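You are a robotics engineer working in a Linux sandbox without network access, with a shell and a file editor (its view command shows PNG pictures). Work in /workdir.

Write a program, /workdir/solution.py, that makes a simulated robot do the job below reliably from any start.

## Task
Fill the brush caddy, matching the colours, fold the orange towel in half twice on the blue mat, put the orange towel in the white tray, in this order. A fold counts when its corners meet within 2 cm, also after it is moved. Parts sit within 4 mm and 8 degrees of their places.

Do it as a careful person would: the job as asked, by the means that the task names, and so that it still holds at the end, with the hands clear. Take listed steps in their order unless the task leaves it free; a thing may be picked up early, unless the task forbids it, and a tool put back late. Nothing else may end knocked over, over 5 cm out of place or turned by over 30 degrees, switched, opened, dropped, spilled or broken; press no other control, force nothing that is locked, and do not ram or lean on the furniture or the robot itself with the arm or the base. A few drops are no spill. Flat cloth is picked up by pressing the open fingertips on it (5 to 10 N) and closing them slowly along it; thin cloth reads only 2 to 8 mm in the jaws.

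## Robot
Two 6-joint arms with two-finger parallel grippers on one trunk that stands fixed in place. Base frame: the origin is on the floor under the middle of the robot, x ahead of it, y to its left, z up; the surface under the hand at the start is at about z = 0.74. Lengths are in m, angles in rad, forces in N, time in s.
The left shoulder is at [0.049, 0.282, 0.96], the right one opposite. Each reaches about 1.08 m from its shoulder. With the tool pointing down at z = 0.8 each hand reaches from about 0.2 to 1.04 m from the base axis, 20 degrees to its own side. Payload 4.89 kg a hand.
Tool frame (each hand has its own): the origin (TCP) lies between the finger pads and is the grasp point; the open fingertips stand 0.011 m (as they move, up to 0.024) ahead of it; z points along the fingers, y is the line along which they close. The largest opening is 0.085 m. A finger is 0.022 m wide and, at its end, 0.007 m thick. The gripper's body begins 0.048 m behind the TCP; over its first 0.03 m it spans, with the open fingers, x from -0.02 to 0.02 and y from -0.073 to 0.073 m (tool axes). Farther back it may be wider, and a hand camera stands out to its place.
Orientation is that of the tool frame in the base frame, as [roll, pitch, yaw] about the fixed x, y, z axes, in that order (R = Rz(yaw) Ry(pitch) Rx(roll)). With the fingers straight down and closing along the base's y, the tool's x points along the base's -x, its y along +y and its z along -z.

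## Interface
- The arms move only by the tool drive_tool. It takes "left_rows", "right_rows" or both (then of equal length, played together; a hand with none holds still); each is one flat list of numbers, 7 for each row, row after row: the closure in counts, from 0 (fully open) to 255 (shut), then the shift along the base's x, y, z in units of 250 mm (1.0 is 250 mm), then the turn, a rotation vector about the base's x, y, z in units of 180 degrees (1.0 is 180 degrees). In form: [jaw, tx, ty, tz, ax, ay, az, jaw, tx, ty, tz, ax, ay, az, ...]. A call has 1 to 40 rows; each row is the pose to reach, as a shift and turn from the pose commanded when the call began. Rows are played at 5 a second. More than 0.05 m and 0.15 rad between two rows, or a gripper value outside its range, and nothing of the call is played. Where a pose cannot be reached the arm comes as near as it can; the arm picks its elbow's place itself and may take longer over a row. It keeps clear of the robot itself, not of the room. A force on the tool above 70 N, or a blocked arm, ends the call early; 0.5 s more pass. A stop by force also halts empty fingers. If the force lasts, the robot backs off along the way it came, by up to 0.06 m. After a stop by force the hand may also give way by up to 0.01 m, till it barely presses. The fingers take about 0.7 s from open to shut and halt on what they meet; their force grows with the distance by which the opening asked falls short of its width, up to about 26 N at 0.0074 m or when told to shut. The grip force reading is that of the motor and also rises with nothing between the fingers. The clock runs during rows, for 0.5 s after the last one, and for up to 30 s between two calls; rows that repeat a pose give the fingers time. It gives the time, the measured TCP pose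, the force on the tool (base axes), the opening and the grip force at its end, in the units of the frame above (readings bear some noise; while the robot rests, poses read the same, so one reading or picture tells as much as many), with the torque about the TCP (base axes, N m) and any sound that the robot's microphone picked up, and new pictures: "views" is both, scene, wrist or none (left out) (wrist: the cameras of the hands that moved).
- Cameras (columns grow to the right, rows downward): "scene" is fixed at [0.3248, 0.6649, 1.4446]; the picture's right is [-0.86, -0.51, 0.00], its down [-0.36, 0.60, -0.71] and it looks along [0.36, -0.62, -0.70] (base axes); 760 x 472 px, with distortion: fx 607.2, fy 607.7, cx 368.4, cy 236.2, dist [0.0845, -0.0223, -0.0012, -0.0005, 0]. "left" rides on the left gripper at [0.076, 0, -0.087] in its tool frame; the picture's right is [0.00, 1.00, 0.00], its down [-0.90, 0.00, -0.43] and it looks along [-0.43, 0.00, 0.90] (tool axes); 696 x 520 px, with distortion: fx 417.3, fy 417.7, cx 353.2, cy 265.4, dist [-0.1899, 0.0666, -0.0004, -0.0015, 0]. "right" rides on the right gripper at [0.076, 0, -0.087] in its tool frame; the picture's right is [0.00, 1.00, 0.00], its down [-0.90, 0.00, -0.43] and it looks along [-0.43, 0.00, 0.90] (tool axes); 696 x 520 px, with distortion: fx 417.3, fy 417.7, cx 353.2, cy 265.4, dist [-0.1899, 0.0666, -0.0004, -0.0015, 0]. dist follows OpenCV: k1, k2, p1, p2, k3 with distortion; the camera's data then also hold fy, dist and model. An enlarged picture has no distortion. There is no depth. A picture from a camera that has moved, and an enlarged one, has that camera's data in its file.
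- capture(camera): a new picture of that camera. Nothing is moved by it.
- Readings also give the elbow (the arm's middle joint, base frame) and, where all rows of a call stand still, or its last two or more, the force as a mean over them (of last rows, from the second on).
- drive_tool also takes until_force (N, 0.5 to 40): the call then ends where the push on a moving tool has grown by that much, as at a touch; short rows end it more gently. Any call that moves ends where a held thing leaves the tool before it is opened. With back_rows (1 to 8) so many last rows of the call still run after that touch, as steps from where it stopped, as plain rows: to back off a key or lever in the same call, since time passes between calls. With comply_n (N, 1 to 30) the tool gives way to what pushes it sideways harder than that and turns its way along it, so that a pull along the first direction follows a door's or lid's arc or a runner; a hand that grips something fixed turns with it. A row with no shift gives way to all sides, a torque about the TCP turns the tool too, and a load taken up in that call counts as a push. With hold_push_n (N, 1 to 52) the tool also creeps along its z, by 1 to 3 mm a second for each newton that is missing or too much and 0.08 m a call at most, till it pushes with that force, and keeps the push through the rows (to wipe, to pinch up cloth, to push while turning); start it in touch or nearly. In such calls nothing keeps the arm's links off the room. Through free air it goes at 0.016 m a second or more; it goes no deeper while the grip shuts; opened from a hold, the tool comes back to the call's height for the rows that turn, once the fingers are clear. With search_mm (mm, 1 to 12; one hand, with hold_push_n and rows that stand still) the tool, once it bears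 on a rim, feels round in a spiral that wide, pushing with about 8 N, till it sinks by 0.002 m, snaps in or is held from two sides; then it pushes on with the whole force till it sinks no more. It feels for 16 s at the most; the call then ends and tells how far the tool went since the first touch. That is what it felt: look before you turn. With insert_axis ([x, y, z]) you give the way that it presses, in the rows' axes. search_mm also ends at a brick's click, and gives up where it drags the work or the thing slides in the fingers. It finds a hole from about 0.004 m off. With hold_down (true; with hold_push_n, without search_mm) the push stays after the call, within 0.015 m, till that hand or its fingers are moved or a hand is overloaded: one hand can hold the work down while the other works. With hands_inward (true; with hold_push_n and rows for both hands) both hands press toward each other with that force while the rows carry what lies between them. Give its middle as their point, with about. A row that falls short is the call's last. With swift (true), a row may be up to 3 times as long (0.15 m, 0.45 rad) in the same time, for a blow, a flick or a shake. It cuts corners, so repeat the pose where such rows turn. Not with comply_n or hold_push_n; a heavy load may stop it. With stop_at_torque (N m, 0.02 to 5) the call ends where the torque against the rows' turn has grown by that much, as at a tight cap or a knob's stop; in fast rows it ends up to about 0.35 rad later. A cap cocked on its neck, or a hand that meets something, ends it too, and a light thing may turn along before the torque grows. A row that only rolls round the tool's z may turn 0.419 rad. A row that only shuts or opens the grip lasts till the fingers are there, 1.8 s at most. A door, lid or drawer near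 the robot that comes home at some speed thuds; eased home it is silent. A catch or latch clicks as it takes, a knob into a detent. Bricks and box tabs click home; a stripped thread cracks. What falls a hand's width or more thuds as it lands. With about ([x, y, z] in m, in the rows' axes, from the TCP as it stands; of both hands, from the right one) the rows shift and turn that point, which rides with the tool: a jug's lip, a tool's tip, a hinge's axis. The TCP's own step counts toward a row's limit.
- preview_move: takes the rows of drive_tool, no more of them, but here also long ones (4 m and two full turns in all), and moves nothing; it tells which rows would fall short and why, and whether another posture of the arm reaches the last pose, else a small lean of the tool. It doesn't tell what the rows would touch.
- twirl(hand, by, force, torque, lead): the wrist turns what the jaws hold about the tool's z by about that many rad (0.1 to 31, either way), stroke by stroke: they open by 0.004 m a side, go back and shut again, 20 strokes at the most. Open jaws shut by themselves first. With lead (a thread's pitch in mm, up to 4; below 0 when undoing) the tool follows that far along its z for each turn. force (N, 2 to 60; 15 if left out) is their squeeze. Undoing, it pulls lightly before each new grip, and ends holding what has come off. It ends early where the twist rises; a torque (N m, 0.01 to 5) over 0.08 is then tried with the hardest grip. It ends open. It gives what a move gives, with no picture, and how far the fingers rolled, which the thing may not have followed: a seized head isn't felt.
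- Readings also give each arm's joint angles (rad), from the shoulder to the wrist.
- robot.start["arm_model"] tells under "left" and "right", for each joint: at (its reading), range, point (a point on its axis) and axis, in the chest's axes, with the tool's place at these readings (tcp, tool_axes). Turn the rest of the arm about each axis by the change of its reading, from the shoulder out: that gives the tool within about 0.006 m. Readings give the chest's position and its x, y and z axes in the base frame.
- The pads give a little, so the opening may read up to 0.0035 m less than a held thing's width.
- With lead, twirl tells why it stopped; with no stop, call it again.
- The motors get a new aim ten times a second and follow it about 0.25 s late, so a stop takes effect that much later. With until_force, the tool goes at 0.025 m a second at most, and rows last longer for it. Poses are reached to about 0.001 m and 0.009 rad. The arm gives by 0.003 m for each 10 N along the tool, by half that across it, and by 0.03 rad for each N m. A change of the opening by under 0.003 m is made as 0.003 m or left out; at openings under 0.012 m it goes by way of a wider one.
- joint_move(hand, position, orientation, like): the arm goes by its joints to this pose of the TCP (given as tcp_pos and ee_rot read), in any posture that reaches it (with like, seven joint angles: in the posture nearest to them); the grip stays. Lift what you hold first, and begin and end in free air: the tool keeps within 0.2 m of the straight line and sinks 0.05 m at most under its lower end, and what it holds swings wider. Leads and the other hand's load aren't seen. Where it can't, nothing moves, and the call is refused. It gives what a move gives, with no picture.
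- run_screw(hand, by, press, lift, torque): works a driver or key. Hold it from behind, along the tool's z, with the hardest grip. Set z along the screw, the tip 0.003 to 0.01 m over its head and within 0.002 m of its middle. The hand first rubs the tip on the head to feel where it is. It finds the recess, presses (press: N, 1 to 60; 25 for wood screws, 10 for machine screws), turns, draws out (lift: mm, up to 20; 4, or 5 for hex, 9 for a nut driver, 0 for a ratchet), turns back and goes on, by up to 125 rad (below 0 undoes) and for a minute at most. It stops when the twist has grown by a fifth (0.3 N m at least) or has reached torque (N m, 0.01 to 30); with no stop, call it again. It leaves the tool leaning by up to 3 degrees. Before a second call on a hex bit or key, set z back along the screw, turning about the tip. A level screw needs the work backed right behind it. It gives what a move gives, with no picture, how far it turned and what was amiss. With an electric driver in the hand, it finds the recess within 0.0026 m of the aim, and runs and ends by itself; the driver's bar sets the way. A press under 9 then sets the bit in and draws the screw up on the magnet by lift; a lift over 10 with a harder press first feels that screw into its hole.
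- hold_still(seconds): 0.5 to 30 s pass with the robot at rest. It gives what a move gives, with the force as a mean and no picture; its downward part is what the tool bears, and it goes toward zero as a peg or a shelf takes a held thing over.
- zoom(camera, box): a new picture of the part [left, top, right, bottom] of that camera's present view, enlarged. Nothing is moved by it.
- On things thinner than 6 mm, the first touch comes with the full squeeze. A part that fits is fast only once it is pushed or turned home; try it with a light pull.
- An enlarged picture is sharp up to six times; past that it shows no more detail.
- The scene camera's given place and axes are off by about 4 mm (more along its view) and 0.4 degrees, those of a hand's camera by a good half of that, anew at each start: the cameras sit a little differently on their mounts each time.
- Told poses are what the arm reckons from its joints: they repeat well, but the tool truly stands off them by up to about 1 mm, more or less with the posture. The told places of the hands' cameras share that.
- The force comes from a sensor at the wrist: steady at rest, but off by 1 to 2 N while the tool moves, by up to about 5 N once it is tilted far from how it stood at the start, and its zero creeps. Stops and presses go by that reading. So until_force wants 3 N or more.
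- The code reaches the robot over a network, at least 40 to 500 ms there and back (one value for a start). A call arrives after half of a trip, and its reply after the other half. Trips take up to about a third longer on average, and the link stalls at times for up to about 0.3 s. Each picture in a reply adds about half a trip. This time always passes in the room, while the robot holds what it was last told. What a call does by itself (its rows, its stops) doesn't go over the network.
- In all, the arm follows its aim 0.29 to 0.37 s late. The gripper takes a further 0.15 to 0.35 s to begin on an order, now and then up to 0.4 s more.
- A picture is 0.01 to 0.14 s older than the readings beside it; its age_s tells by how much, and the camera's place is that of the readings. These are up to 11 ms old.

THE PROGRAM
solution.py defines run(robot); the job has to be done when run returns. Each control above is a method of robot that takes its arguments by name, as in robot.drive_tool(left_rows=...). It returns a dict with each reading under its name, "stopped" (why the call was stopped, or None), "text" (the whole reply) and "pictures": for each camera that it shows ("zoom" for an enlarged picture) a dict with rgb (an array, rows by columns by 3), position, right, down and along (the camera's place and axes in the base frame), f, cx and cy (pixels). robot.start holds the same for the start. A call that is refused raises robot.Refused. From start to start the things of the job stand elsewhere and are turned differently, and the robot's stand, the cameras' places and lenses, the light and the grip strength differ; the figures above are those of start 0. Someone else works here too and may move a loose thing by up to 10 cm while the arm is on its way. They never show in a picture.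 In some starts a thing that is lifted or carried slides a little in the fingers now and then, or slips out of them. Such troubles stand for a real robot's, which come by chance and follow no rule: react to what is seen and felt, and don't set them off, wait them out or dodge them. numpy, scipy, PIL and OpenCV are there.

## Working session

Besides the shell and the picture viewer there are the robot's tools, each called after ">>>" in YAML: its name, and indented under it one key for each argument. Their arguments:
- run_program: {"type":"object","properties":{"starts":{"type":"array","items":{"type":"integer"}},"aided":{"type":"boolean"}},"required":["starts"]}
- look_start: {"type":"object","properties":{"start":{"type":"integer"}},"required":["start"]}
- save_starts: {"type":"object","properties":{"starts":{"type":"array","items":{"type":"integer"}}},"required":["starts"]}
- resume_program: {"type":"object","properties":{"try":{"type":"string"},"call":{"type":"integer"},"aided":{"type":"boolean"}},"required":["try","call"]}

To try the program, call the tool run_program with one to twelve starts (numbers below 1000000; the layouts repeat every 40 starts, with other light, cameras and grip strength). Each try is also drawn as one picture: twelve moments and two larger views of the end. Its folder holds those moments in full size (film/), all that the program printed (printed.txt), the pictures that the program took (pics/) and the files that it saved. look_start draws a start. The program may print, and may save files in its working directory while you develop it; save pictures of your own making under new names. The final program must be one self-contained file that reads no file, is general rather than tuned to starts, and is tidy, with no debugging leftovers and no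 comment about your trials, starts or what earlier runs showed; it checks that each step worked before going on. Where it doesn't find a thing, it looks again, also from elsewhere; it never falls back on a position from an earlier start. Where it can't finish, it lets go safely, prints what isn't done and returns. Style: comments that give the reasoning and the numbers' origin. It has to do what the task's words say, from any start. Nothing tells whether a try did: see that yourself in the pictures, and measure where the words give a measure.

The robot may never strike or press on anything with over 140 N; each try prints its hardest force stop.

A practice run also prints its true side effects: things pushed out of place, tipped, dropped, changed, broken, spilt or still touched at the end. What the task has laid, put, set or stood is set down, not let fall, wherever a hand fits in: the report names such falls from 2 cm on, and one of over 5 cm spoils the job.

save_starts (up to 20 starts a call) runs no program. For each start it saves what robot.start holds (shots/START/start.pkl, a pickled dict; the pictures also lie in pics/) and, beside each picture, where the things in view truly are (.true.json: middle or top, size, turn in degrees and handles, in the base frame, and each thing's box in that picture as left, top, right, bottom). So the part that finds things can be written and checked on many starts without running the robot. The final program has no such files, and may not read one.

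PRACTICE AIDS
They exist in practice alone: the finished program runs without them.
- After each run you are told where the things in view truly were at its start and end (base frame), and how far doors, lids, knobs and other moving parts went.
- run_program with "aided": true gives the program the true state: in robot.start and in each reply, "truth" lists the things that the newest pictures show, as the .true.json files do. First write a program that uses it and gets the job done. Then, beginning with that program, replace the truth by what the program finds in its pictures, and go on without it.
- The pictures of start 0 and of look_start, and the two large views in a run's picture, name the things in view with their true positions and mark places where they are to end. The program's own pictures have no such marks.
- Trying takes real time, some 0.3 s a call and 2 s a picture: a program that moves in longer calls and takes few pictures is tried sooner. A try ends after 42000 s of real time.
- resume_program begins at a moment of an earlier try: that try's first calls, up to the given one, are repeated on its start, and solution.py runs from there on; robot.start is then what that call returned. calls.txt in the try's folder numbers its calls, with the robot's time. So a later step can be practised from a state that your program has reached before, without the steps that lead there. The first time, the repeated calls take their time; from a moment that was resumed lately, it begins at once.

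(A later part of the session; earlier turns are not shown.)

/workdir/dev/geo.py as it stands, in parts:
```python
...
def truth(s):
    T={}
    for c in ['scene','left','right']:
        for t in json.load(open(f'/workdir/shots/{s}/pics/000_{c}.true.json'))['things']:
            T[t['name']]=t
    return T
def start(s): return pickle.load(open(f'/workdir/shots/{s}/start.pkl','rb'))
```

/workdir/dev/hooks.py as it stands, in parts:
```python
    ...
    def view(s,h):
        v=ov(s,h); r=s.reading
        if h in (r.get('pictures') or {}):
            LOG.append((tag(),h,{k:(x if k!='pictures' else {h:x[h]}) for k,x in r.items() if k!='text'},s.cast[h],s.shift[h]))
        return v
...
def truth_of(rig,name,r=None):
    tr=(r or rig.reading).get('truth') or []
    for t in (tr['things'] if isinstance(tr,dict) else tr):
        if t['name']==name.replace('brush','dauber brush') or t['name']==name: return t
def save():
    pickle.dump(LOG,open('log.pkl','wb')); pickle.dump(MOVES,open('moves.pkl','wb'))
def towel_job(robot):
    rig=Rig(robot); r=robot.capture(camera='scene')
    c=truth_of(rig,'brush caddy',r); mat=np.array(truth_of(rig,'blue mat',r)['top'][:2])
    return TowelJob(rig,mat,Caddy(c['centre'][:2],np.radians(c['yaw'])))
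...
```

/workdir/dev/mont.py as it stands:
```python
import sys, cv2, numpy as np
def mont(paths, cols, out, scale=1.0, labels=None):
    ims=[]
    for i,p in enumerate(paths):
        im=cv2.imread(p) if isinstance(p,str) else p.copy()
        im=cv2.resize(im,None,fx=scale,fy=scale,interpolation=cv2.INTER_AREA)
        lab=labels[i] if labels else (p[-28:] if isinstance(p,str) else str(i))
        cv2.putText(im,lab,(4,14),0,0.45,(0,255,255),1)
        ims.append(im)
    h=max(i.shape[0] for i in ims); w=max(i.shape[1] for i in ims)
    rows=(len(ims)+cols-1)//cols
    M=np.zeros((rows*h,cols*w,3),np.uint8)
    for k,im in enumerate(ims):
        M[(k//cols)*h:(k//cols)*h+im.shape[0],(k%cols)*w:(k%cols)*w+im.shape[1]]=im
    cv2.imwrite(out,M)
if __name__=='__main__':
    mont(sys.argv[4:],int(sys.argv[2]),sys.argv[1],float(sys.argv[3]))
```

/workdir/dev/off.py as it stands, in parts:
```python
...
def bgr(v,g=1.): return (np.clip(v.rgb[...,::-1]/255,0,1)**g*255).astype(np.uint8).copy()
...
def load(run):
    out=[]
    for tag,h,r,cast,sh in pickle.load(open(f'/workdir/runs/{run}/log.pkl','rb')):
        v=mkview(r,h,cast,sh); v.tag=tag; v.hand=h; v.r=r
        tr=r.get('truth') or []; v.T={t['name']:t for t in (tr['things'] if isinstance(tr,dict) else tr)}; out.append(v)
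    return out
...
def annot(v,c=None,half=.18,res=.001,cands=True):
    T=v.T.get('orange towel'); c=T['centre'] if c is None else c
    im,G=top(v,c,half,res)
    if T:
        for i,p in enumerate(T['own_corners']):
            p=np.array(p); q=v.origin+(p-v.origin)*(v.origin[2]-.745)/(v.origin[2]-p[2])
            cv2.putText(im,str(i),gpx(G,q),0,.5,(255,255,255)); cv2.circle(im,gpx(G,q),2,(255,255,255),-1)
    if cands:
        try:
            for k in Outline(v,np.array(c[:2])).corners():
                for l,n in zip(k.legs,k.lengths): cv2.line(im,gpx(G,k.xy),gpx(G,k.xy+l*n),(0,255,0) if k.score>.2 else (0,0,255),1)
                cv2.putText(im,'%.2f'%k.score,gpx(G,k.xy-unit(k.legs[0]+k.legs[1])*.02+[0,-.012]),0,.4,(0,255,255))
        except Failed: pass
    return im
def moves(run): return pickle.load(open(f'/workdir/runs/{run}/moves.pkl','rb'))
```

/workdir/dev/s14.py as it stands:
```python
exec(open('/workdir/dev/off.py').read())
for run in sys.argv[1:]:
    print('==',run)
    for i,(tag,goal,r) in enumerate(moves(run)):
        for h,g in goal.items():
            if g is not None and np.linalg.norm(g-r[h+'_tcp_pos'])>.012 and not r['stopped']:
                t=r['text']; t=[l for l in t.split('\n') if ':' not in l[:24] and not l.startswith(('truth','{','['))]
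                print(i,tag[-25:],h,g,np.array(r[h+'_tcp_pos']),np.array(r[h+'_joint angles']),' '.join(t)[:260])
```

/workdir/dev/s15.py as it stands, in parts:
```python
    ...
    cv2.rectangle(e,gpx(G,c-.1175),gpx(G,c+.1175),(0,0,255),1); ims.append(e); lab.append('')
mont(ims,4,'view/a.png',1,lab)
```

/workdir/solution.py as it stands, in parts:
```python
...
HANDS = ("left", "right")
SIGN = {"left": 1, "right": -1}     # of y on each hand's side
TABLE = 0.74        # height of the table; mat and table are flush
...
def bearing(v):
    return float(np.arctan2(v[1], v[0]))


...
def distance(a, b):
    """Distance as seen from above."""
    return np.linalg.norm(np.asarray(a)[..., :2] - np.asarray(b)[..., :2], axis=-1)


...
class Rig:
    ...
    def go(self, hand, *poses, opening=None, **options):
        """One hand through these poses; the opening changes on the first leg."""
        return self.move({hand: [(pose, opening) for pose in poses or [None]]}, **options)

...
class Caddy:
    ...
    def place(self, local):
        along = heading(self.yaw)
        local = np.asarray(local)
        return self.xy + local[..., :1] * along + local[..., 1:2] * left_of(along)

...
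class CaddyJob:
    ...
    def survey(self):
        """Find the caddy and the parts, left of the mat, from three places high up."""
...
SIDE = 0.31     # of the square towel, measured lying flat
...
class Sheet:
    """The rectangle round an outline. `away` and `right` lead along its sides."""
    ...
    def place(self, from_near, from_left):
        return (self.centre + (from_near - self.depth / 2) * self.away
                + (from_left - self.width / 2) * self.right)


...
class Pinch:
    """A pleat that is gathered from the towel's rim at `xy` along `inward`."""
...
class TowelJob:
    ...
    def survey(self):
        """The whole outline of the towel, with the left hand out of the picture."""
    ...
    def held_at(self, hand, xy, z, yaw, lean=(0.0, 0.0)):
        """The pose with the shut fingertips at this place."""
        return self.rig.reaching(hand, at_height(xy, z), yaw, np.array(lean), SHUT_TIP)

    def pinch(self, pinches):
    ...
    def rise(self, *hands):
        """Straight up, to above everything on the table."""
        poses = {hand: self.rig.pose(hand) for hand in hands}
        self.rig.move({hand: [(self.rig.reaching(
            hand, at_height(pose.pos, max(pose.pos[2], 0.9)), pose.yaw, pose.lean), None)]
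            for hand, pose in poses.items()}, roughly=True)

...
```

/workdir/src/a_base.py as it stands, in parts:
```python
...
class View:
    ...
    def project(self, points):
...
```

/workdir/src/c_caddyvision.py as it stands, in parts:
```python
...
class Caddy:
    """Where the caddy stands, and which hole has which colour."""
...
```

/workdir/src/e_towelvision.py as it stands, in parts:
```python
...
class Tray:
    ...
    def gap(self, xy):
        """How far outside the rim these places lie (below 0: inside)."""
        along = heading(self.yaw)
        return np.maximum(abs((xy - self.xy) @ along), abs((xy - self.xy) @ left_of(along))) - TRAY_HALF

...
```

>>> run_program:
  starts: [0,11,18,21]
  aided: true

```text
start 0: the program crashed; ended at 204 s after 101 calls; force stops 1, the hardest at 87 N; side effects: none; picture: runs/024_start0/film.png
truly, at the start (base frame, m): brush caddy middle [0.693, 0.152, 0.758], turned 3.0 degrees; red dauber brush middle [0.499, 0.161, 0.784], turned 125.0 degrees; green dauber brush middle [0.873, 0.312, 0.784], turned -97.0 degrees; yellow dauber brush middle [0.555, 0.241, 0.784], turned -149.0 degrees; black dauber brush middle [0.947, 0.185, 0.784], turned 174.0 degrees; teal bottle middle [0.586, 0.385, 0.79], turned -17.0 degrees; purple bottle middle [0.56, 0.183, 0.79], turned -91.0 degrees; orange towel middle [0.736, -0.112, 0.759], its own corners [[0.68, -0.013, 0.743], [0.654, -0.122, 0.743], [0.731, -0.257, 0.743], [0.727, -0.036, 0.777]], 31% lying open; blue mat top [0.695, -0.08, 0.74], turned 90.0 degrees; tray top [0.655, -0.43, 0.744], turned -90.0 degrees; white tray middle [0.655, -0.43, 0.755], turned -90.0 degrees
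truly, at the end (base frame, m): brush caddy middle [0.693, 0.152, 0.758], turned 3.0 degrees; red dauber brush middle [0.499, 0.161, 0.784], turned 125.0 degrees; green dauber brush middle [0.873, 0.312, 0.784], turned -97.0 degrees; yellow dauber brush middle [0.555, 0.241, 0.784], turned -149.0 degrees; black dauber brush middle [0.947, 0.185, 0.784], turned 174.0 degrees; teal bottle middle [0.586, 0.385, 0.79], turned -17.0 degrees; purple bottle middle [0.56, 0.183, 0.79], turned -91.0 degrees; orange towel middle [0.611, -0.085, 0.753], its own corners [[0.532, -0.215, 0.754], [0.528, -0.217, 0.743], [0.548, -0.073, 0.743], [0.58, -0.038, 0.742]], 36% lying open; blue mat top [0.695, -0.08, 0.74], turned 90.0 degrees; tray top [0.659, -0.446, 0.744], turned -88.0 degrees; white tray middle [0.659, -0.446, 0.755], turned -88.0 degrees
t5 open 0.31 | 157x243 0.75
spread ['1', '2'] left t59 open 1.0 | 318x316 0.97
t90 f1 [ -4. -14.] [5. 2.] | 158x321 0.96
stopped in row 4 (right hand): the arm was blocked (forearm on something outside); the commanded pose is now the measured one; looking again
t121 f1 [-3. -6.] [5. 2.] | 163x164 0.94
spread ['2?', '1'] left a corner of the towel is not where it should be; looking again
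t157 open 0.27 | 166x167 0.96
spread ['2?', '1'] right a hand didn't get where it was sent; looking again
t204 open 0.36 | 149x272 0.87
drag 3? Traceback (most recent call last):
  File "<frozen runpy>", line 203, in _run_module_as_main
  File "<frozen runpy>", line 88, in _run_code
  File "solution.py", line 1738, in run
    try: job.run(); print('DONE')
         ~~~~~~~^^
  File "solution.py", line 1288, in run
    if self.step():
       ~~~~~~~~~^^
  File "solution.py", line 1311, in step
    self.open_out(outline)
    ~~~~~~~~~~~~~^^^^^^^^^
  File "solution.py", line 1528, in open_out
    side = HANDS[corner.xy[1] < outline.middle[1]]
           ~~~~~^^^^^^^^^^^^^^^^^^^^^^^^^^^^^^^^^^
TypeError: tuple indices must be integers or slices, not numpy.bool

start 11: the program crashed; ended at 187 s after 83 calls; force stops 0; side effects: none; picture: runs/024_start11/film.png
truly, at the start (base frame, m): brush caddy middle [0.644, -0.057, 0.758], turned -92.0 degrees; red dauber brush middle [0.762, -0.047, 0.784], turned -76.0 degrees; green dauber brush middle [0.549, -0.017, 0.784], turned 162.0 degrees; yellow dauber brush middle [0.483, -0.036, 0.784], turned 123.0 degrees; black dauber brush middle [0.425, 0.015, 0.784], turned -81.0 degrees; teal bottle middle [0.48, -0.108, 0.79], turned 13.0 degrees; purple bottle middle [0.411, -0.113, 0.79], turned 130.0 degrees; orange towel middle [0.657, -0.364, 0.761], its own corners [[0.581, -0.29, 0.743], [0.593, -0.407, 0.743], [0.685, -0.491, 0.744], [0.615, -0.305, 0.784]], 27% lying open; blue mat top [0.595, -0.38, 0.74], turned 90.0 degrees; tray top [0.555, -0.73, 0.744], turned -90.0 degrees; white tray middle [0.555, -0.73, 0.755], turned -90.0 degrees
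truly, at the end (base frame, m): brush caddy middle [0.644, -0.057, 0.758], turned -92.0 degrees; red dauber brush middle [0.762, -0.047, 0.784], turned -76.0 degrees; green dauber brush middle [0.549, -0.017, 0.784], turned 162.0 degrees; yellow dauber brush middle [0.483, -0.036, 0.784], turned 123.0 degrees; black dauber brush middle [0.425, 0.015, 0.784], turned -81.0 degrees; teal bottle middle [0.48, -0.108, 0.79], turned 13.0 degrees; purple bottle middle [0.411, -0.113, 0.79], turned 130.0 degrees; orange towel middle [0.554, -0.762, 0.766], its own corners [[0.487, -0.809, 0.771], [0.491, -0.823, 0.747], [0.504, -0.83, 0.747], [0.52, -0.713, 0.747]], 19% lying open; blue mat top [0.595, -0.38, 0.74], turned 90.0 degrees; tray top [0.558, -0.746, 0.744], turned -89.0 degrees; white tray middle [0.558, -0.746, 0.755], turned -89.0 degrees
t6 open 0.27 | 153x222 0.76
drag 1 t42 open 0.43 | 303x219 0.62
spread ['1', '2'] left t96 open 0.96 | 316x320 0.93
t131 f1 [-14. -23.] [ 2. -4.] | 161x326 0.94
t156 f2 [[14, -8], [-1, -6], [-6, 4], [-8, 8]] max 26 | 156x160 0.94
t186 f2 [[-13, -15], [-9, -29], [4, -36], [20, 81]] max 118 | 166x125 0.89
Traceback (most recent call last):
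  File "solution.py", line 1738, in run
    try: job.run(); print('DONE')
         ~~~~~~~^^
  File "solution.py", line 1288, in run
    if self.step():
       ~~~~~~~~~^^
  File "solution.py", line 1311, in step
    self.open_out(outline)
    ~~~~~~~~~~~~~^^^^^^^^^
  File "solution.py", line 1528, in open_out
    side = HANDS[corner.xy[1] < outline.middle[1]]
           ~~~~~^^^^^^^^^^^^^^^^^^^^^^^^^^^^^^^^^^
TypeError: tuple indices must be integers or slices, not numpy.bool

start 18: the program ran to its end; ended at 245 s after 104 calls; force stops 0; side effects: none; picture: runs/024_start18/film.png
truly, at the start (base frame, m): brush caddy middle [0.551, 0.066, 0.758], turned -11.0 degrees; red dauber brush middle [0.253, 0.104, 0.784], turned -151.0 degrees; green dauber brush middle [0.349, -0.036, 0.784], turned 87.0 degrees; yellow dauber brush middle [0.509, -0.052, 0.784], turned 176.0 degrees; black dauber brush middle [0.273, 0.017, 0.784], turned 76.0 degrees; teal bottle middle [0.288, -0.065, 0.79], turned 22.0 degrees; purple bottle middle [0.392, 0.109, 0.79], turned 157.0 degrees; orange towel middle [0.511, -0.35, 0.761], its own corners [[0.439, -0.264, 0.743], [0.442, -0.385, 0.743], [0.545, -0.486, 0.743], [0.47, -0.297, 0.789]], 27% lying open; blue mat top [0.445, -0.33, 0.74], turned 90.0 degrees; tray top [0.405, -0.68, 0.744], turned -90.0 degrees; white tray middle [0.405, -0.68, 0.755], turned -90.0 degrees
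truly, at the end (base frame, m): brush caddy middle [0.551, 0.066, 0.758], turned -11.0 degrees; green dauber brush middle [0.349, -0.036, 0.784], turned 87.0 degrees; yellow dauber brush middle [0.509, -0.052, 0.784], turned 176.0 degrees; black dauber brush middle [0.273, 0.017, 0.784], turned 76.0 degrees; teal bottle middle [0.288, -0.065, 0.79], turned 22.0 degrees; orange towel middle [0.389, -0.292, 0.757], its own corners [[0.301, -0.307, 0.763], [0.3, -0.328, 0.76], [0.298, -0.319, 0.748], [0.301, -0.33, 0.743]], 21% lying open; blue mat top [0.445, -0.33, 0.74], turned 90.0 degrees; tray top [0.401, -0.653, 0.744], turned -88.0 degrees; white tray middle [0.401, -0.653, 0.755], turned -88.0 degrees
t6 open 0.27 | 231x152 0.74
spread ['1', '2'] left t67 open 1.0 | 316x316 0.97
t104 f1 [ -7. -11.] [3. 1.] | 159x321 0.95
a hand didn't get where it was sent; looking again
t121 f1 [ -7. -11.] [3. 1.] | 160x322 0.95
t148 f2 [[8, -3], [3, -14], [-5, 8], [-7, 8]] max 24 | 154x161 0.94
t181 f2 [[1, 7], [2, -10], [-2, 4], [0, 0]] max 17 | 163x125 0.93
drag 0? t218 open 0.21 | 168x132 0.92
drag 3 a hand didn't get where it was sent; looking again
t244 open 0.21 | 168x132 0.92
limit

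start 21: the program crashed; ended at 92 s after 45 calls; force stops 0; side effects: none; picture: runs/024_start21/film.png
truly, at the start (base frame, m): brush caddy middle [0.779, 0.148, 0.758], turned 103.0 degrees; red dauber brush middle [0.706, 0.307, 0.784], turned -38.0 degrees; green dauber brush middle [0.575, 0.182, 0.784], turned 166.0 degrees; yellow dauber brush middle [0.718, 0.404, 0.784], turned -123.0 degrees; black dauber brush middle [0.581, 0.421, 0.784], turned 110.0 degrees; teal bottle middle [0.837, 0.325, 0.79], turned -163.0 degrees; purple bottle middle [0.652, 0.151, 0.79], turned 22.0 degrees; orange towel middle [0.832, -0.15, 0.76], its own corners [[0.763, -0.07, 0.743], [0.765, -0.19, 0.743], [0.846, -0.282, 0.743], [0.805, -0.067, 0.774]], 28% lying open; blue mat top [0.795, -0.08, 0.74], turned 90.0 degrees; tray top [0.755, -0.43, 0.744], turned -90.0 degrees; white tray middle [0.755, -0.43, 0.755], turned -90.0 degrees
truly, at the end (base frame, m): brush caddy middle [0.779, 0.148, 0.758], turned 103.0 degrees; red dauber brush middle [0.706, 0.307, 0.784], turned -38.0 degrees; green dauber brush middle [0.575, 0.182, 0.784], turned 166.0 degrees; yellow dauber brush middle [0.718, 0.404, 0.784], turned -123.0 degrees; black dauber brush middle [0.581, 0.421, 0.784], turned 110.0 degrees; teal bottle middle [0.837, 0.325, 0.79], turned -163.0 degrees; purple bottle middle [0.652, 0.151, 0.79], turned 22.0 degrees; orange towel middle [0.661, -0.064, 0.746], its own corners [[0.723, 0.116, 0.743], [0.637, 0.028, 0.743], [0.58, -0.268, 0.743], [0.853, -0.139, 0.743]], 78% lying open; blue mat top [0.795, -0.08, 0.74], turned 90.0 degrees; tray top [0.755, -0.43, 0.744], turned -90.0 degrees
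t5 open 0.28 | 152x224 0.78
drag 1 t34 open 0.38 | 226x271 0.60
spread ['1?', '2'] left t92 open 0.78 | 304x317 0.78
Traceback (most recent call last):
  File "solution.py", line 1738, in run
    try: job.run(); print('DONE')
         ~~~~~~~^^
  File "solution.py", line 1288, in run
    if self.step():
       ~~~~~~~~~^^
  File "solution.py", line 1311, in step
    self.open_out(outline)
    ~~~~~~~~~~~~~^^^^^^^^^
  File "solution.py", line 1528, in open_out
    side = HANDS[corner.xy[1] < outline.middle[1]]
           ~~~~~^^^^^^^^^^^^^^^^^^^^^^^^^^^^^^^^^^
TypeError: tuple indices must be integers or slices, not numpy.bool
```

View /workdir/runs/024_start0/film.png

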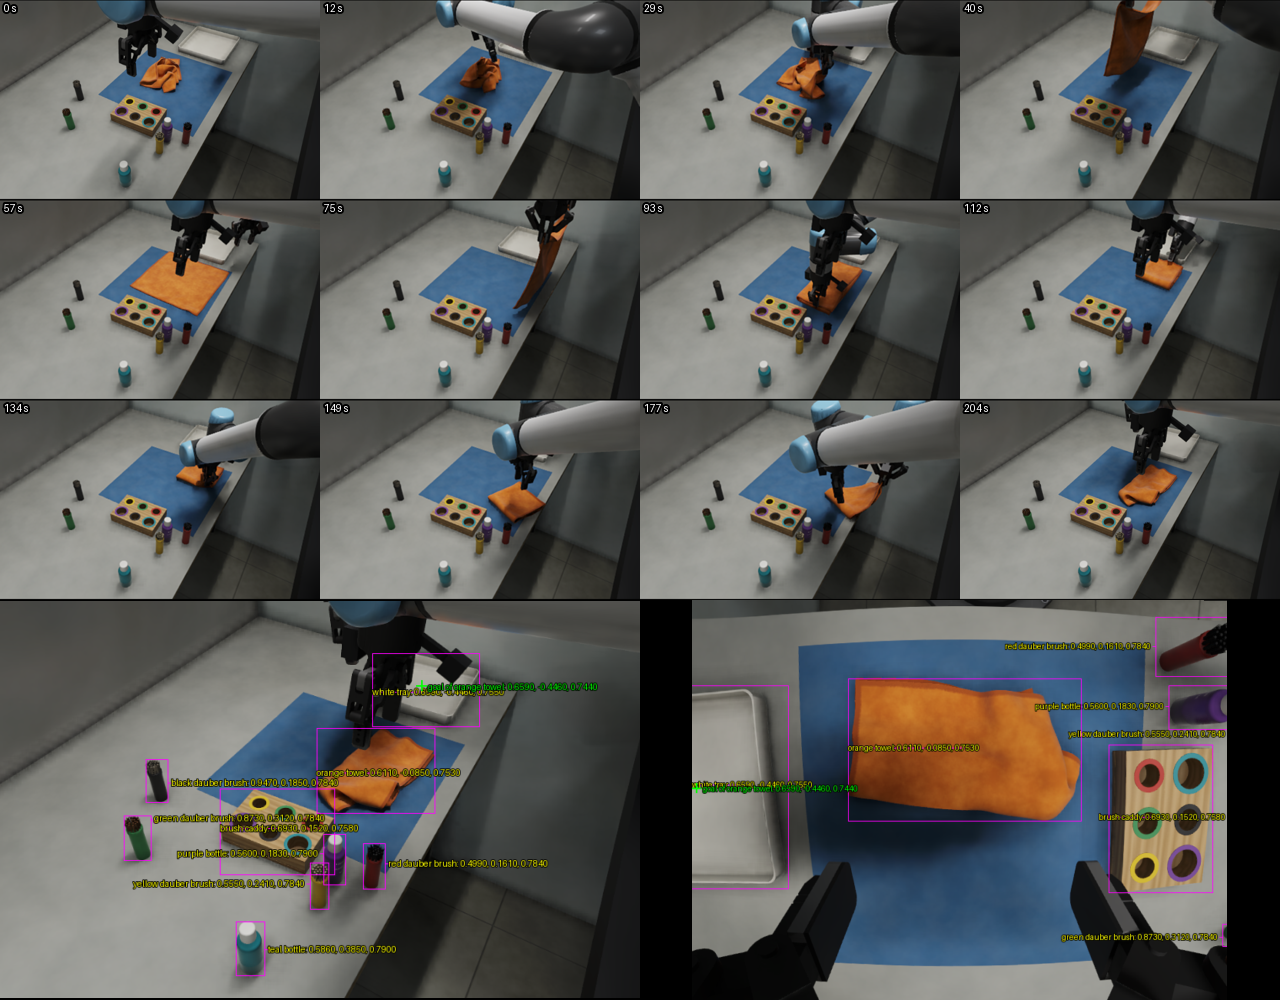

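```bash
cd /workdir && python dev/s14.py 024_start0 024_start18 024_start11 024_start21; python - <<'E'
exec(open('/workdir/dev/off.py').read())
np.set_printoptions(precision=3,suppress=True)
for run in ('024_start0',):
    last=None
    for i,(tag,goal,r) in enumerate(moves(run)):
        tr=r.get('truth') or []; T={t['name']:t for t in (tr['things'] if isinstance(tr,dict) else tr)}
        if i<42: print(i,'%.0f'%r['time_s'],tag[-22:],np.array(r['right_tcp_pos']),np.array(r['right_contact_force']),np.array(r['right_elbow']),T.get('white tray',{}).get('centre',''))
E
```

```text
== 024_start0
89 let_go right [ 0.575  -0.1905  0.7795] [ 0.5793 -0.1882  0.7951] [0.147 0.483 0.    1.953 2.421 1.492 0.96 ] left joints allow a turn about the tool's z of: [4.363, -1.571] right joints allow a turn about the tool's z of: [1.92, -4.014]
== 024_start18
43 let_go/rise right [ 0.4231 -0.2256  0.9   ] [ 0.423  -0.2256  0.8451] [0.218 0.101 0.    2.321 2.403 1.665 0.188] right hand out of reach, approached as far as the arm can: row 1 (row 1: the arm would meet the other arm; short by 0.027 m and 0.0 rad) right joints allow a turn about the tool's z of: [2.793, 0.0]
88 aim left [ 0.2809 -0.2846  0.8859] [ 0.2913 -0.2545  0.912 ] [1.047 0.531 0.    1.567 2.297 1.557 2.709] left hand out of reach, approached as far as the arm can: row 13 (row 13: the arm would meet the other arm; short by 0.007 m and 0.052 rad) left joints allow a turn about the tool's z of: [0.175, 0.0]
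== 024_start11
== 024_start21
0 2 step/sv/survey [ 0.526 -0.194  1.032] [0.4 0.2 0.1] [ 0.082 -0.409  1.384] [0.655, -0.43, 0.755]
1 4 survey [ 0.73  -0.088  1.088] [ 0.4 -0.4  0.9] [ 0.35  -0.338  1.26 ] 
2 5 survey [ 0.778 -0.13   1.016] [ 0.1 -0.3  0.6] [ 0.393 -0.348  1.214] [0.655, -0.43, 0.755]
3 9 open_out/sp/spread [ 0.526 -0.404  1.051] [ 0.4  0.3 -0.5] [ 0.03  -0.408  1.384] [0.655, -0.43, 0.755]
4 12 aim [ 0.526 -0.405  1.05 ] [ 0.6 -0.2  0.1] [ 0.031 -0.408  1.384] [0.655, -0.43, 0.755]
5 14 en_out/sp/spread/pinch [ 0.526 -0.405  1.05 ] [ 0.7 -0.2  0.1] [ 0.031 -0.408  1.384] [0.655, -0.43, 0.755]
6 16 en_out/sp/spread/pinch [ 0.526 -0.405  1.05 ] [ 0.6 -0.5  0.5] [ 0.031 -0.408  1.384] [0.655, -0.43, 0.755]
7 17 en_out/sp/spread/pinch [ 0.526 -0.405  1.051] [ 0.7 -0.4  0.4] [ 0.031 -0.408  1.384] [0.655, -0.43, 0.755]
8 20 en_out/sp/spread/pinch [ 0.526 -0.405  1.051] [ 0.7 -0.3  0.4] [ 0.031 -0.408  1.384] [0.655, -0.43, 0.755]
9 21 en_out/sp/spread/pinch [ 0.526 -0.405  1.05 ] [ 0.7 -0.6  0. ] [ 0.031 -0.408  1.384] [0.655, -0.43, 0.755]
10 23 open_out/sp/spread [ 0.526 -0.405  1.05 ] [0.5 0.3 0.1] [ 0.031 -0.408  1.384] [0.655, -0.43, 0.755]
11 26 aim [ 0.777 -0.273  0.886] [ 0.   0.6 -0.1] [ 0.365 -0.416  1.256] [0.655, -0.43, 0.755]
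12 29 en_out/sp/spread/pinch [ 0.748 -0.244  0.789] [0.5 0.1 0.3] [ 0.346 -0.401  1.274] [0.655, -0.43, 0.755]
13 31 en_out/sp/spread/pinch [ 0.749 -0.244  0.766] [ 0.3  0.  -0.1] [ 0.357 -0.4    1.263] [0.655, -0.43, 0.755]
14 32 en_out/sp/spread/pinch [ 0.749 -0.243  0.763] [-2.2 -0.3  8.7] [ 0.359 -0.4    1.262] [0.655, -0.43, 0.755]
15 35 en_out/sp/spread/pinch [ 0.751 -0.232  0.767] [1.  1.4 7.5] [ 0.358 -0.395  1.262] [0.655, -0.43, 0.755]
16 36 en_out/sp/spread/pinch [ 0.75  -0.232  0.784] [ 0.1  0.4 -0.6] [ 0.351 -0.395  1.269] [0.655, -0.43, 0.755]
17 40 open_out/sp/spread [ 0.675 -0.23   1.125] [ 0.   0.4 -0.7] [ 0.197 -0.401  1.362] [0.655, -0.43, 0.755]
18 43 open_out/sp/spread [ 0.675 -0.254  1.124] [ 0.6  1.7 -0.6] [ 0.19  -0.406  1.364] [0.655, -0.43, 0.755]
19 45 open_out/sp/spread [ 0.794 -0.251  1.125] [ 0.6  0.9 -0.5] [ 0.315 -0.401  1.299] [0.655, -0.43, 0.755]
20 50 open_out/sp/spread [ 0.525 -0.251  0.774] [ 0.8  0.5 -0.1] [ 0.229 -0.4    1.35 ] [0.655, -0.43, 0.755]
21 54 t/sp/spread/smooth_out [ 0.477 -0.3    0.817] [0.2 0.2 0.1] [ 0.143 -0.416  1.377] [0.655, -0.43, 0.755]
22 55 spread/smooth_out/rise [ 0.477 -0.3    0.901] [ 0.2  0.1 -0.2] [ 0.064 -0.413  1.385] [0.655, -0.43, 0.755]
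23 57 step/sv/survey [ 0.477 -0.3    0.901] [-0.2 -0.4 -0.5] [ 0.064 -0.413  1.385] [0.655, -0.43, 0.755]
24 59 survey [ 0.705 -0.124  1.086] [ 0.  -0.2  0.5] [ 0.323 -0.353  1.287] 
25 62 step/fold_over [ 0.529 -0.31   0.886] [0.  0.  0.1] [ 0.149 -0.425  1.376] [0.655, -0.43, 0.755]
26 64 step/fold_over/pinch [ 0.509 -0.261  0.789] [ 0.6  0.2 -0.4] [ 0.2   -0.408  1.361] [0.655, -0.43, 0.755]
27 66 step/fold_over/pinch [ 0.508 -0.26   0.766] [0.2 0.1 0.4] [ 0.224 -0.406  1.352] [0.655, -0.43, 0.755]
28 68 step/fold_over/pinch [ 0.508 -0.26   0.763] [ 0.9 -0.2  6.6] [ 0.228 -0.406  1.35 ] [0.655, -0.43, 0.755]
29 70 step/fold_over/pinch [ 0.518 -0.252  0.767] [-1.4  2.3  7.7] [ 0.229 -0.403  1.349] [0.655, -0.43, 0.755]
30 71 step/fold_over/pinch [ 0.517 -0.253  0.784] [ 0.1  0.5 -0.2] [ 0.212 -0.405  1.357] [0.655, -0.43, 0.755]
31 75 step/fold_over [ 0.485 -0.253  1.07 ] [ 0.9  0.2 -0.4] [ 0.011 -0.417  1.382] [0.655, -0.43, 0.755]
32 80 step/fold_over [ 0.626 -0.253  0.859] [ 0.7 -0.4 -0.3] [ 0.23  -0.403  1.349] [0.655, -0.43, 0.755]
33 82 step/fold_over [ 0.561 -0.248  0.781] [ 0.8 -0.4  0.3] [ 0.243 -0.399  1.343] [0.655, -0.43, 0.755]
34 85 p/fold_over/smooth_out [ 0.51  -0.297  0.823] [ 0.2  0.1 -0.2] [ 0.164 -0.416  1.372] [0.655, -0.43, 0.755]
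35 86 d_over/smooth_out/rise [ 0.51  -0.297  0.9  ] [ 0.7 -0.6 -0.4] [ 0.098 -0.414  1.383] [0.655, -0.43, 0.755]
36 88 step/sv/survey [ 0.51  -0.297  0.9  ] [ 0.4  0.2 -0.5] [ 0.099 -0.414  1.383] [0.655, -0.43, 0.755]
37 90 survey [ 0.664 -0.122  0.996] [0.  0.  0.3] [ 0.287 -0.358  1.314] [0.655, -0.43, 0.755]
38 93 step/fold_across/pinch [0.594 0.024 0.791] [ 0.7 -0.5 -0.4] [ 0.303 -0.27   1.275] 
39 95 step/fold_across/pinch [0.593 0.023 0.769] [ 0.2 -0.2  0.2] [ 0.311 -0.265  1.266] 
40 97 step/fold_across/pinch [0.593 0.024 0.763] [-2.1  3.6 12.8] [ 0.314 -0.263  1.263] 
41 100 step/fold_across/pinch [0.594 0.012 0.769] [ 0.5  0.6 11.4] [ 0.31  -0.27   1.269] [0.655, -0.43, 0.755]
```

```bash
cd /workdir && cat > dev/s18.py <<'E'
exec(open('/workdir/dev/off.py').read())
# usage: s18.py cols scale run:idx,idx ...   (raw pictures, or with t suffix rectified)
ims=[];lab=[]
if len(sys.argv)==2:
    print([(i,v.tag.split('/')[-2:][0][:9],v.hand[0],round(v.r['time_s'])) for i,v in enumerate(load(sys.argv[1]))]); sys.exit()
for a in sys.argv[3:]:
    run,idx=a.split(':'); V=load(run)
    for i in idx.split(','):
        v=V[int(i.rstrip('t'))]
        if i.endswith('t'): im=annot(v,half=.208,res=.0008)
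        else:
            im=bgr(v,.8); T=v.T.get('orange towel')
            if T:
                for k,p in enumerate(v.project(T['own_corners'])): cv2.putText(im,str(k),tuple(map(int,p)),0,.6,(255,255,255)); cv2.circle(im,tuple(map(int,p)),2,(255,255,255),-1)
        ims.append(im); lab.append(f'{run} {i} {v.tag[-22:]} {v.hand}')
mont(ims,int(sys.argv[1]),'view/a.png',float(sys.argv[2]),lab)
E
python dev/s18.py 024_start11; python dev/s18.py 024_start18;  python dev/s18.py 024_start21
```

```text
[(0, 'sv', 'r', 4), (1, 'survey', 'r', 4), (2, 'sv', 'r', 6), (3, 'survey', 'r', 6), (4, 'drag', 'r', 13), (5, 'aim', 'r', 13), (6, 'sv', 'r', 37), (7, 'survey', 'r', 37), (8, 'sv', 'r', 39), (9, 'survey', 'r', 39), (10, 'sv', 'r', 41), (11, 'survey', 'r', 41), (12, 'sv', 'r', 42), (13, 'survey', 'r', 42), (14, 'spread', 'l', 48), (15, 'aim', 'l', 48), (16, 'spread', 'r', 62), (17, 'aim', 'r', 62), (18, 'sv', 'r', 96), (19, 'survey', 'r', 96), (20, 'fold_over', 'l', 99), (21, 'fold_over', 'r', 99), (22, 'lower_cor', 'l', 118), (23, 'lower_cor', 'r', 118), (24, 'sv', 'r', 131), (25, 'survey', 'r', 131), (26, 'fold_acro', 'r', 144), (27, 'sv', 'r', 156), (28, 'survey', 'r', 156), (29, 'step', 'r', 156), (30, 'step', 'r', 175), (31, 'sv', 'r', 186), (32, 'survey', 'r', 186)]
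[(0, 'sv', 'r', 4), (1, 'survey', 'r', 4), (2, 'sv', 'r', 6), (3, 'survey', 'r', 6), (4, 'spread', 'l', 13), (5, 'aim', 'l', 13), (6, 'spread', 'r', 29), (7, 'aim', 'r', 29), (8, 'sv', 'r', 65), (9, 'survey', 'r', 65), (10, 'sv', 'r', 67), (11, 'survey', 'r', 67), (12, 'fold_over', 'l', 70), (13, 'fold_over', 'r', 70), (14, 'lower_cor', 'l', 91), (15, 'lower_cor', 'r', 91), (16, 'sv', 'r', 104), (17, 'survey', 'r', 104), (18, 'sv', 'r', 121), (19, 'survey', 'r', 121), (20, 'fold_acro', 'r', 135), (21, 'sv', 'r', 148), (22, 'survey', 'r', 148), (23, 'step', 'r', 148), (24, 'step', 'r', 168), (25, 'sv', 'r', 181), (26, 'survey', 'r', 181), (27, 'drag', 'r', 188), (28, 'aim', 'r', 188), (29, 'sv', 'r', 215), (30, 'survey', 'r', 215), (31, 'sv', 'r', 218), (32, 'survey', 'r', 218), (33, 'drag', 'l', 225), (34, 'aim', 'l', 225), (35, 'sv', 'r', 242), (36, 'survey', 'r', 242), (37, 'sv', 'r', 244), (38, 'survey', 'r', 244)]
[(0, 'sv', 'r', 4), (1, 'survey', 'r', 4), (2, 'sv', 'r', 5), (3, 'survey', 'r', 5), (4, 'drag', 'r', 11), (5, 'aim', 'r', 11), (6, 'sv', 'r', 33), (7, 'survey', 'r', 33), (8, 'sv', 'r', 34), (9, 'survey', 'r', 34), (10, 'spread', 'l', 40), (11, 'aim', 'l', 40), (12, 'spread', 'r', 55), (13, 'aim', 'r', 55), (14, 'sv', 'r', 88), (15, 'survey', 'r', 88), (16, 'sv', 'r', 89), (17, 'survey', 'r', 89), (18, 'sv', 'r', 91), (19, 'survey', 'r', 91), (20, 'sv', 'r', 92), (21, 'survey', 'r', 92)]
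```

```bash
cd /workdir && python dev/s18.py 4 .58 024_start11:7t,22,23,25t,26,28t,30,32t 024_start18:22t,24,26t 024_start21:3t,5,9t,11,21t
```

```text
(no output)
```

View /workdir/view/a.png

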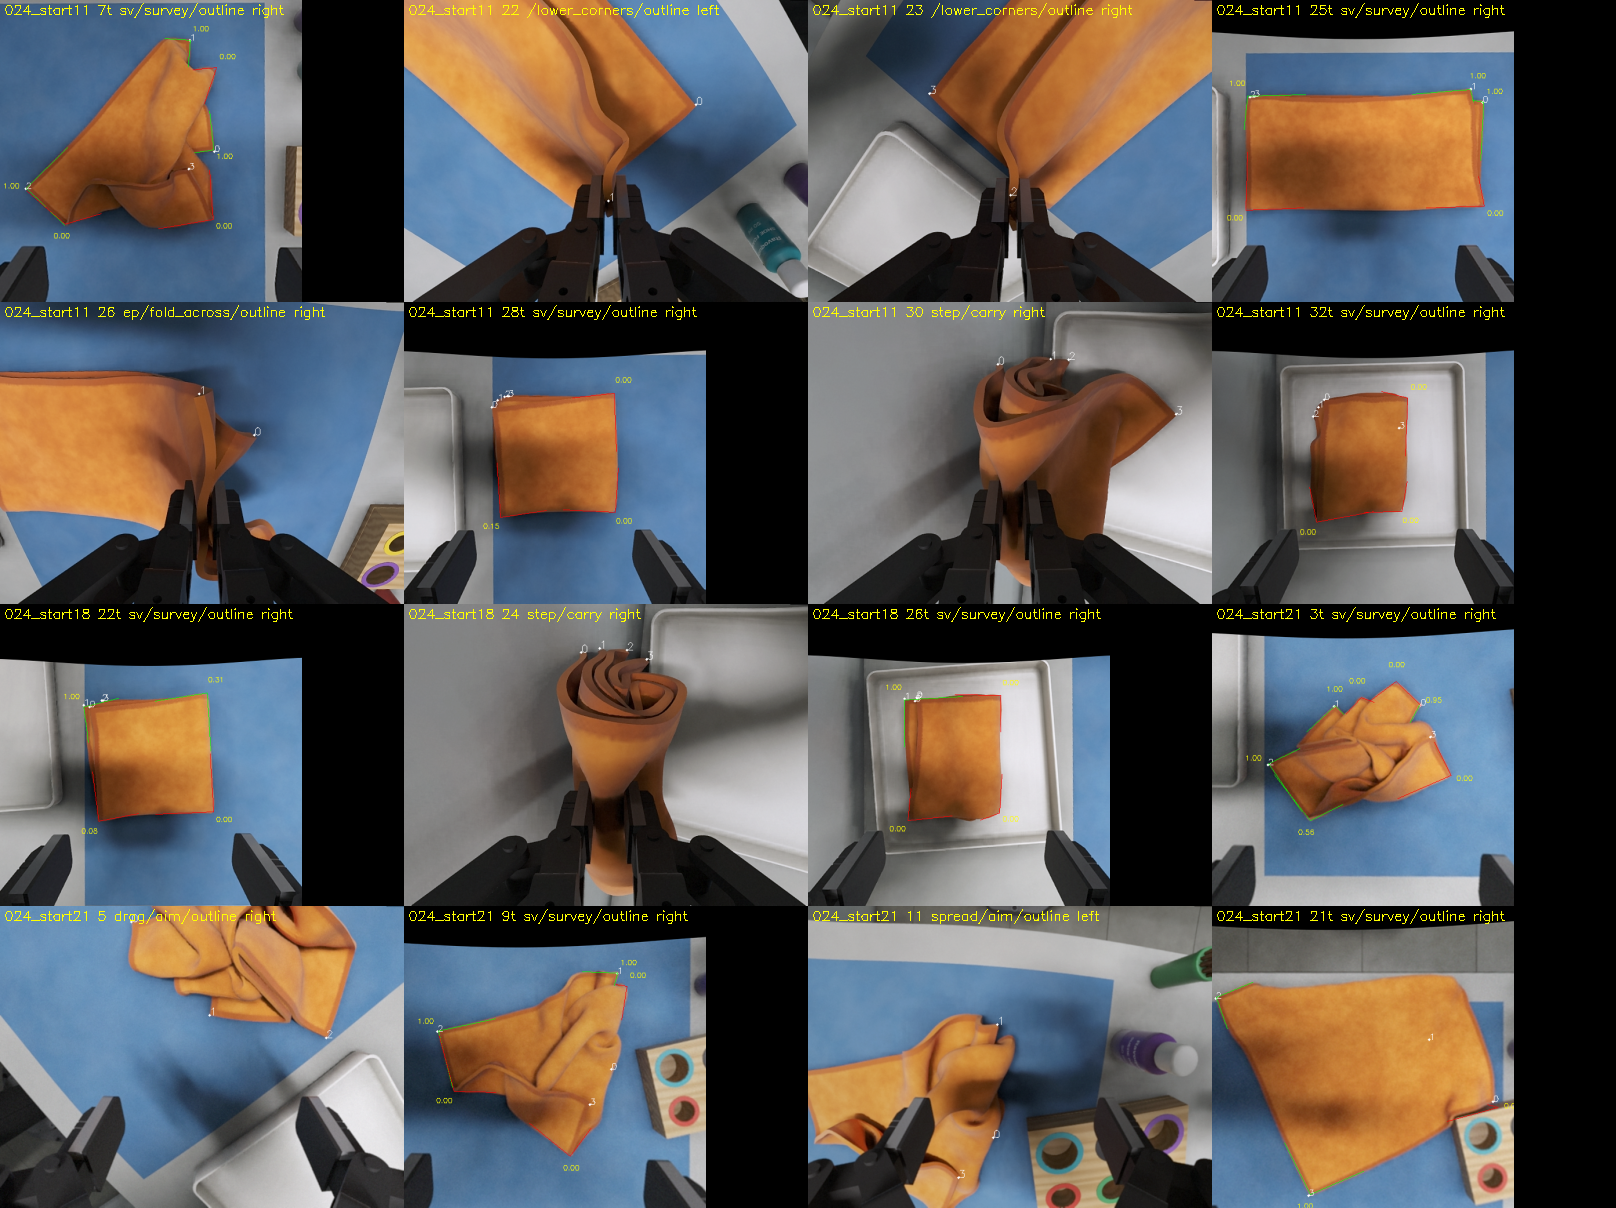

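```bash
cd /workdir && cat > dev/s16.py <<'E'
exec(open('/workdir/dev/off.py').read())
np.set_printoptions(precision=3,suppress=True)
out=[]
for s in range(40):
    T=truth(s); m=np.array(T['blue mat']['top'][:2]); c=T['brush caddy']; C=Caddy(c['centre'][:2],np.radians(c['yaw']))
    xn=max(m[0]-.17,.35)
    def best(x0,x1,extra):
        for l in np.arange(.06,-.1,-.005):
            P=np.stack([np.linspace(x0,x1,40),np.full(40,m[1]+l+.155+extra)],1)
            P=np.concatenate([P,P-[0,.03],P-[0,.06]])
            if C.gap(P).min()>0: return round(l,3)
    out.append((s,best(xn-.02,xn+.32,.015),best(xn-.06,xn+.17,.015),best(xn-.06,xn+.09,.05)))
print([o for o in out if min(o[1:])<.05])
print(start(0)['arm_model']['left']['point'],start(0)['arm_model']['right']['point'])
for i,(tag,goal,r) in enumerate(moves('024_start0')[42:48]): print(tag[-22:],np.array(r['right_tcp_pos']),np.array(r['right_contact_force']),np.array(r['right_elbow']),np.array(r['right_joint angles']))
E
python dev/s16.py; cut -c1-110 runs/024_start11/calls.txt | sed -n '55,84p'
```

```text
[(0, np.float64(0.0), np.float64(0.0), np.float64(-0.035)), (1, np.float64(-0.01), np.float64(0.06), np.float64(0.06)), (2, np.float64(0.045), np.float64(0.06), np.float64(0.06)), (3, np.float64(-0.045), np.float64(0.06), np.float64(0.06)), (4, np.float64(0.025), np.float64(0.06), np.float64(0.06)), (6, np.float64(-0.03), np.float64(0.06), np.float64(0.06)), (9, np.float64(0.02), np.float64(0.06), np.float64(0.06)), (10, np.float64(-0.015), np.float64(0.06), np.float64(0.06)), (13, np.float64(0.01), np.float64(0.06), np.float64(0.06)), (14, np.float64(-0.015), np.float64(0.06), np.float64(0.06)), (16, np.float64(-0.045), np.float64(0.06), np.float64(0.06)), (17, np.float64(0.005), np.float64(0.06), np.float64(0.06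)), (21, np.float64(-0.04), np.float64(-0.04), np.float64(0.04)), (22, np.float64(-0.045), np.float64(0.06), np.float64(0.06)), (23, np.float64(-0.03), np.float64(0.06), np.float64(0.06)), (24, np.float64(0.0), np.float64(0.06), np.float64(0.06)), (25, np.float64(0.015), np.float64(0.06), np.float64(0.06)), (27, np.float64(-0.01), np.float64(0.06), np.float64(0.06)), (28, np.float64(-0.015), np.float64(0.06), np.float64(0.06)), (31, np.float64(0.035), np.float64(0.06), np.float64(0.06)), (32, np.float64(0.045), np.float64(0.06), np.float64(0.06)), (33, np.float64(-0.03), np.float64(0.01), np.float64(0.06)), (34, np.float64(0.025), np.float64(0.06), np.float64(0.06)), (36, np.float64(0.0), np.float64(0.06), np.float64(0.06)), (37, np.float64(0.035), np.float64(0.06), np.float64(0.06)), (38, np.float64(-0.005), np.float64(0.06), np.float64(0.06))]
[[0.06, 0.42, 0.0], [0.0486, 0.2825, 0.0], [0.0486, 0.2825, 0.0], [0.1347, 0.4068, 0.4182], [0.5213, 0.3749, 0.3613], [0.5108, 0.2483, 0.3613], [0.6105, 0.2401, 0.2613]] [[0.06, -0.42, 0.0], [0.0341, -0.2845, 0.0], [0.0341, -0.2845, 0.0], [0.0816, -0.4087, 0.4244], [0.4511, -0.338, 0.3144], [0.4272, -0.2132, 0.3144], [0.5256, -0.1945, 0.2145]]
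step/fold_across/pinch [0.593 0.011 0.784] [ 0.  -0.1  0.2] [ 0.303 -0.275  1.277] [0.515 0.73  0.    1.525 2.206 1.66  0.546]
step/fold_across [ 0.592 -0.038  0.864] [ 0.2  0.3 -0.9] [ 0.255 -0.326  1.326] [0.417 0.536 0.    1.628 2.157 1.571 0.438]
step/fold_across [ 0.585 -0.255  0.794] [-0.9 -0.1 -1.3] [ 0.26  -0.462  1.333] [-0.243  0.501  0.     2.1    2.417  0.89  -0.278]
step/fold_across [ 0.585 -0.255  0.794] [-0.6 -0.3 -1.4] [ 0.259 -0.463  1.333] [-0.244  0.501  0.     2.105  2.426  0.885 -0.281]
let_go [ 0.585 -0.279  0.796] [-1.   0.1 -1.6] [ 0.253 -0.47   1.335] [-0.29   0.489  0.     2.1    2.368  0.897 -0.339]
let_go/rise [ 0.585 -0.279  0.796] [-1.1  0.2 -1.6] [ 0.253 -0.47   1.335] [-0.29   0.489  0.     2.1    2.368  0.897 -0.339]
55 125.3 s drive_tool
56 127.4 s drive_tool
57 130.6 s drive_tool
58 133.5 s drive_tool
59 136.5 s drive_tool
60 138.0 s drive_tool
61 140.7 s drive_tool
62 141.8 s drive_tool
63 144.0 s drive_tool
64 147.6 s drive_tool
65 149.3 s drive_tool
66 151.8 s drive_tool
67 152.9 s drive_tool
68 154.0 s drive_tool
69 156.4 s drive_tool
70 158.1 s drive_tool
71 160.2 s drive_tool
72 162.5 s drive_tool
73 164.0 s drive_tool
74 167.3 s drive_tool
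75 168.5 s drive_tool
76 171.2 s drive_tool
77 174.9 s drive_tool
78 178.0 s drive_tool
79 179.9 s drive_tool
80 182.1 s drive_tool
81 183.6 s drive_tool
82 184.7 s drive_tool
83 186.4 s drive_tool
```

```bash
cd /workdir && cat >> dev/hooks.py <<'E'
def resumed(robot,folds):
    st=dict(robot.start)
    st['arm_model']={h:{'point':[[.06,SIGN[h]*.42,0]]} for h in HANDS}
    st['pictures']={h:robot.capture(camera=h)['pictures'][h] for h in HANDS}
    robot.start=st
    job=towel_job(robot); job.folds=folds; job.rig.far_limit=job.mat[0]+.16
    job.middle=np.array(truth_of(job.rig,'orange towel',robot.capture(camera='right'))['centre'][:2])
    return job
def describe(job):
    t=truth_of(job.rig,'orange towel')
    if not t: return 'unseen'
    oc=np.array(t['own_corners'])[:,:2]
    if job.folds==1: return 'f1 %s %s'%(((oc[1]-oc[0])*1000).round(),((oc[2]-oc[3])*1000).round()) if distance(oc[0],oc[1])<.1 else 'f1 %s %s'%(((oc[1]-oc[2])*1000).round(),((oc[0]-oc[3])*1000).round())
    if job.folds==2: return 'f2 %s max %.0f'%(((oc-oc.mean(0))*1000).round().astype(int).tolist(),1000*distance(oc[:,None],oc[None]).max())
    return 'open %s'%t['lies_open']
def report(job):
    o=job.survey(); h=Sheet(o)
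    print('t%.0f %s | %.0fx%.0f %.2f'%(job.rig.reading['time_s'],describe(job),h.depth*1000,h.width*1000,h.fill)); return h
E
sed -i '/^def describe/,/return .open/d' dev/tail3.py; head -3 dev/tail3.py
cat > dev/x1.py <<'E'
def fold2(self,sheet,lean=.3,short=.035,z=.04,wide=.04,out=.025,side=.06):
    rig, hand = self.rig, "right"
    start, yaw = sheet.place(side, 0), bearing(sheet.away)
    def over(along, z, back):
        return self.held_at(hand, start + along * sheet.right, TABLE + z, yaw, -back * sheet.right)
    self.pinch({hand: Pinch(start, sheet.right, yaw, plies=2)})
    rig.go(hand, over(0.04, 0.045, 0), over(0.08, 0.1, 0), over(.15,.125,0), speed=0.12, rest=1, views="wrist"); rig.view(hand); print('top',describe(self))
    end = sheet.width
    rig.go(hand, over(0.22, 0.09, lean*.7), over(end - short, z, lean), speed=0.12,views='wrist'); rig.view(hand)
    rig.go(hand, opening=wide, rest=1,views='wrist'); rig.view(hand)
    rig.go(hand, over(end - short+out, z+.005, lean), over(end - short+out, 0.1, lean), speed=0.08)
    self.rise(hand)
    self.folds, self.middle = 2, sheet.centre + SIDE / 4 * sheet.right
def run(robot):
    job=resumed(robot,1)
    try:
        fold2(job,report(job),**{.695:dict(),.595:dict(lean=0,short=.03,out=.03)}[round(job.mat[0],3)]); report(job)
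    finally: save()
E
cat src/*.py dev/hooks.py dev/x1.py > solution.py; grep -n " 9[01]\.[0-9] s\| 89\.[0-9] s" runs/024_start0/calls.txt
```

```text
_sv=TowelJob.survey; N=[0]
def sv(s):
    o=_sv(s); h=Sheet(o); N[0]+=1
40:40 90.3 s drive_tool
```

>>> resume_program:
  try: "024_start0"
  call: 40
  aided: true

```text
start 0: the program ran to its end; ended at 117 s after 18 calls; force stops 0; side effects: none; picture: runs/025_start0/film.png
truly, at the start (base frame, m): brush caddy middle [0.693, 0.152, 0.758], turned 3.0 degrees; red dauber brush middle [0.499, 0.161, 0.784], turned 125.0 degrees; green dauber brush middle [0.873, 0.312, 0.784], turned -97.0 degrees; yellow dauber brush middle [0.555, 0.241, 0.784], turned -149.0 degrees; black dauber brush middle [0.947, 0.185, 0.784], turned 174.0 degrees; teal bottle middle [0.586, 0.385, 0.79], turned -17.0 degrees; purple bottle middle [0.56, 0.183, 0.79], turned -91.0 degrees; orange towel middle [0.736, -0.112, 0.759], its own corners [[0.68, -0.013, 0.743], [0.654, -0.122, 0.743], [0.731, -0.257, 0.743], [0.727, -0.036, 0.777]], 31% lying open; blue mat top [0.695, -0.08, 0.74], turned 90.0 degrees; tray top [0.655, -0.43, 0.744], turned -90.0 degrees; white tray middle [0.655, -0.43, 0.755], turned -90.0 degrees
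truly, at the end (base frame, m): brush caddy middle [0.693, 0.152, 0.758], turned 3.0 degrees; red dauber brush middle [0.499, 0.161, 0.784], turned 125.0 degrees; green dauber brush middle [0.873, 0.312, 0.784], turned -97.0 degrees; yellow dauber brush middle [0.555, 0.241, 0.784], turned -149.0 degrees; black dauber brush middle [0.947, 0.185, 0.784], turned 174.0 degrees; teal bottle middle [0.586, 0.385, 0.79], turned -17.0 degrees; purple bottle middle [0.56, 0.183, 0.79], turned -91.0 degrees; orange towel middle [0.603, -0.202, 0.752], its own corners [[0.53, -0.283, 0.764], [0.527, -0.29, 0.75], [0.528, -0.258, 0.748], [0.523, -0.259, 0.743]], 28% lying open; blue mat top [0.695, -0.08, 0.74], turned 90.0 degrees; tray top [0.655, -0.43, 0.744], turned -90.0 degrees; white tray middle [0.655, -0.43, 0.755], turned -90.0 degrees
t94 f1 [ -4. -14.] [5. 2.] | 158x322 0.96
top f1 [-14. -20.] [5. 1.]
t116 f2 [[3, -11], [0, -18], [1, 14], [-4, 13]] max 32 | 156x165 0.94
```

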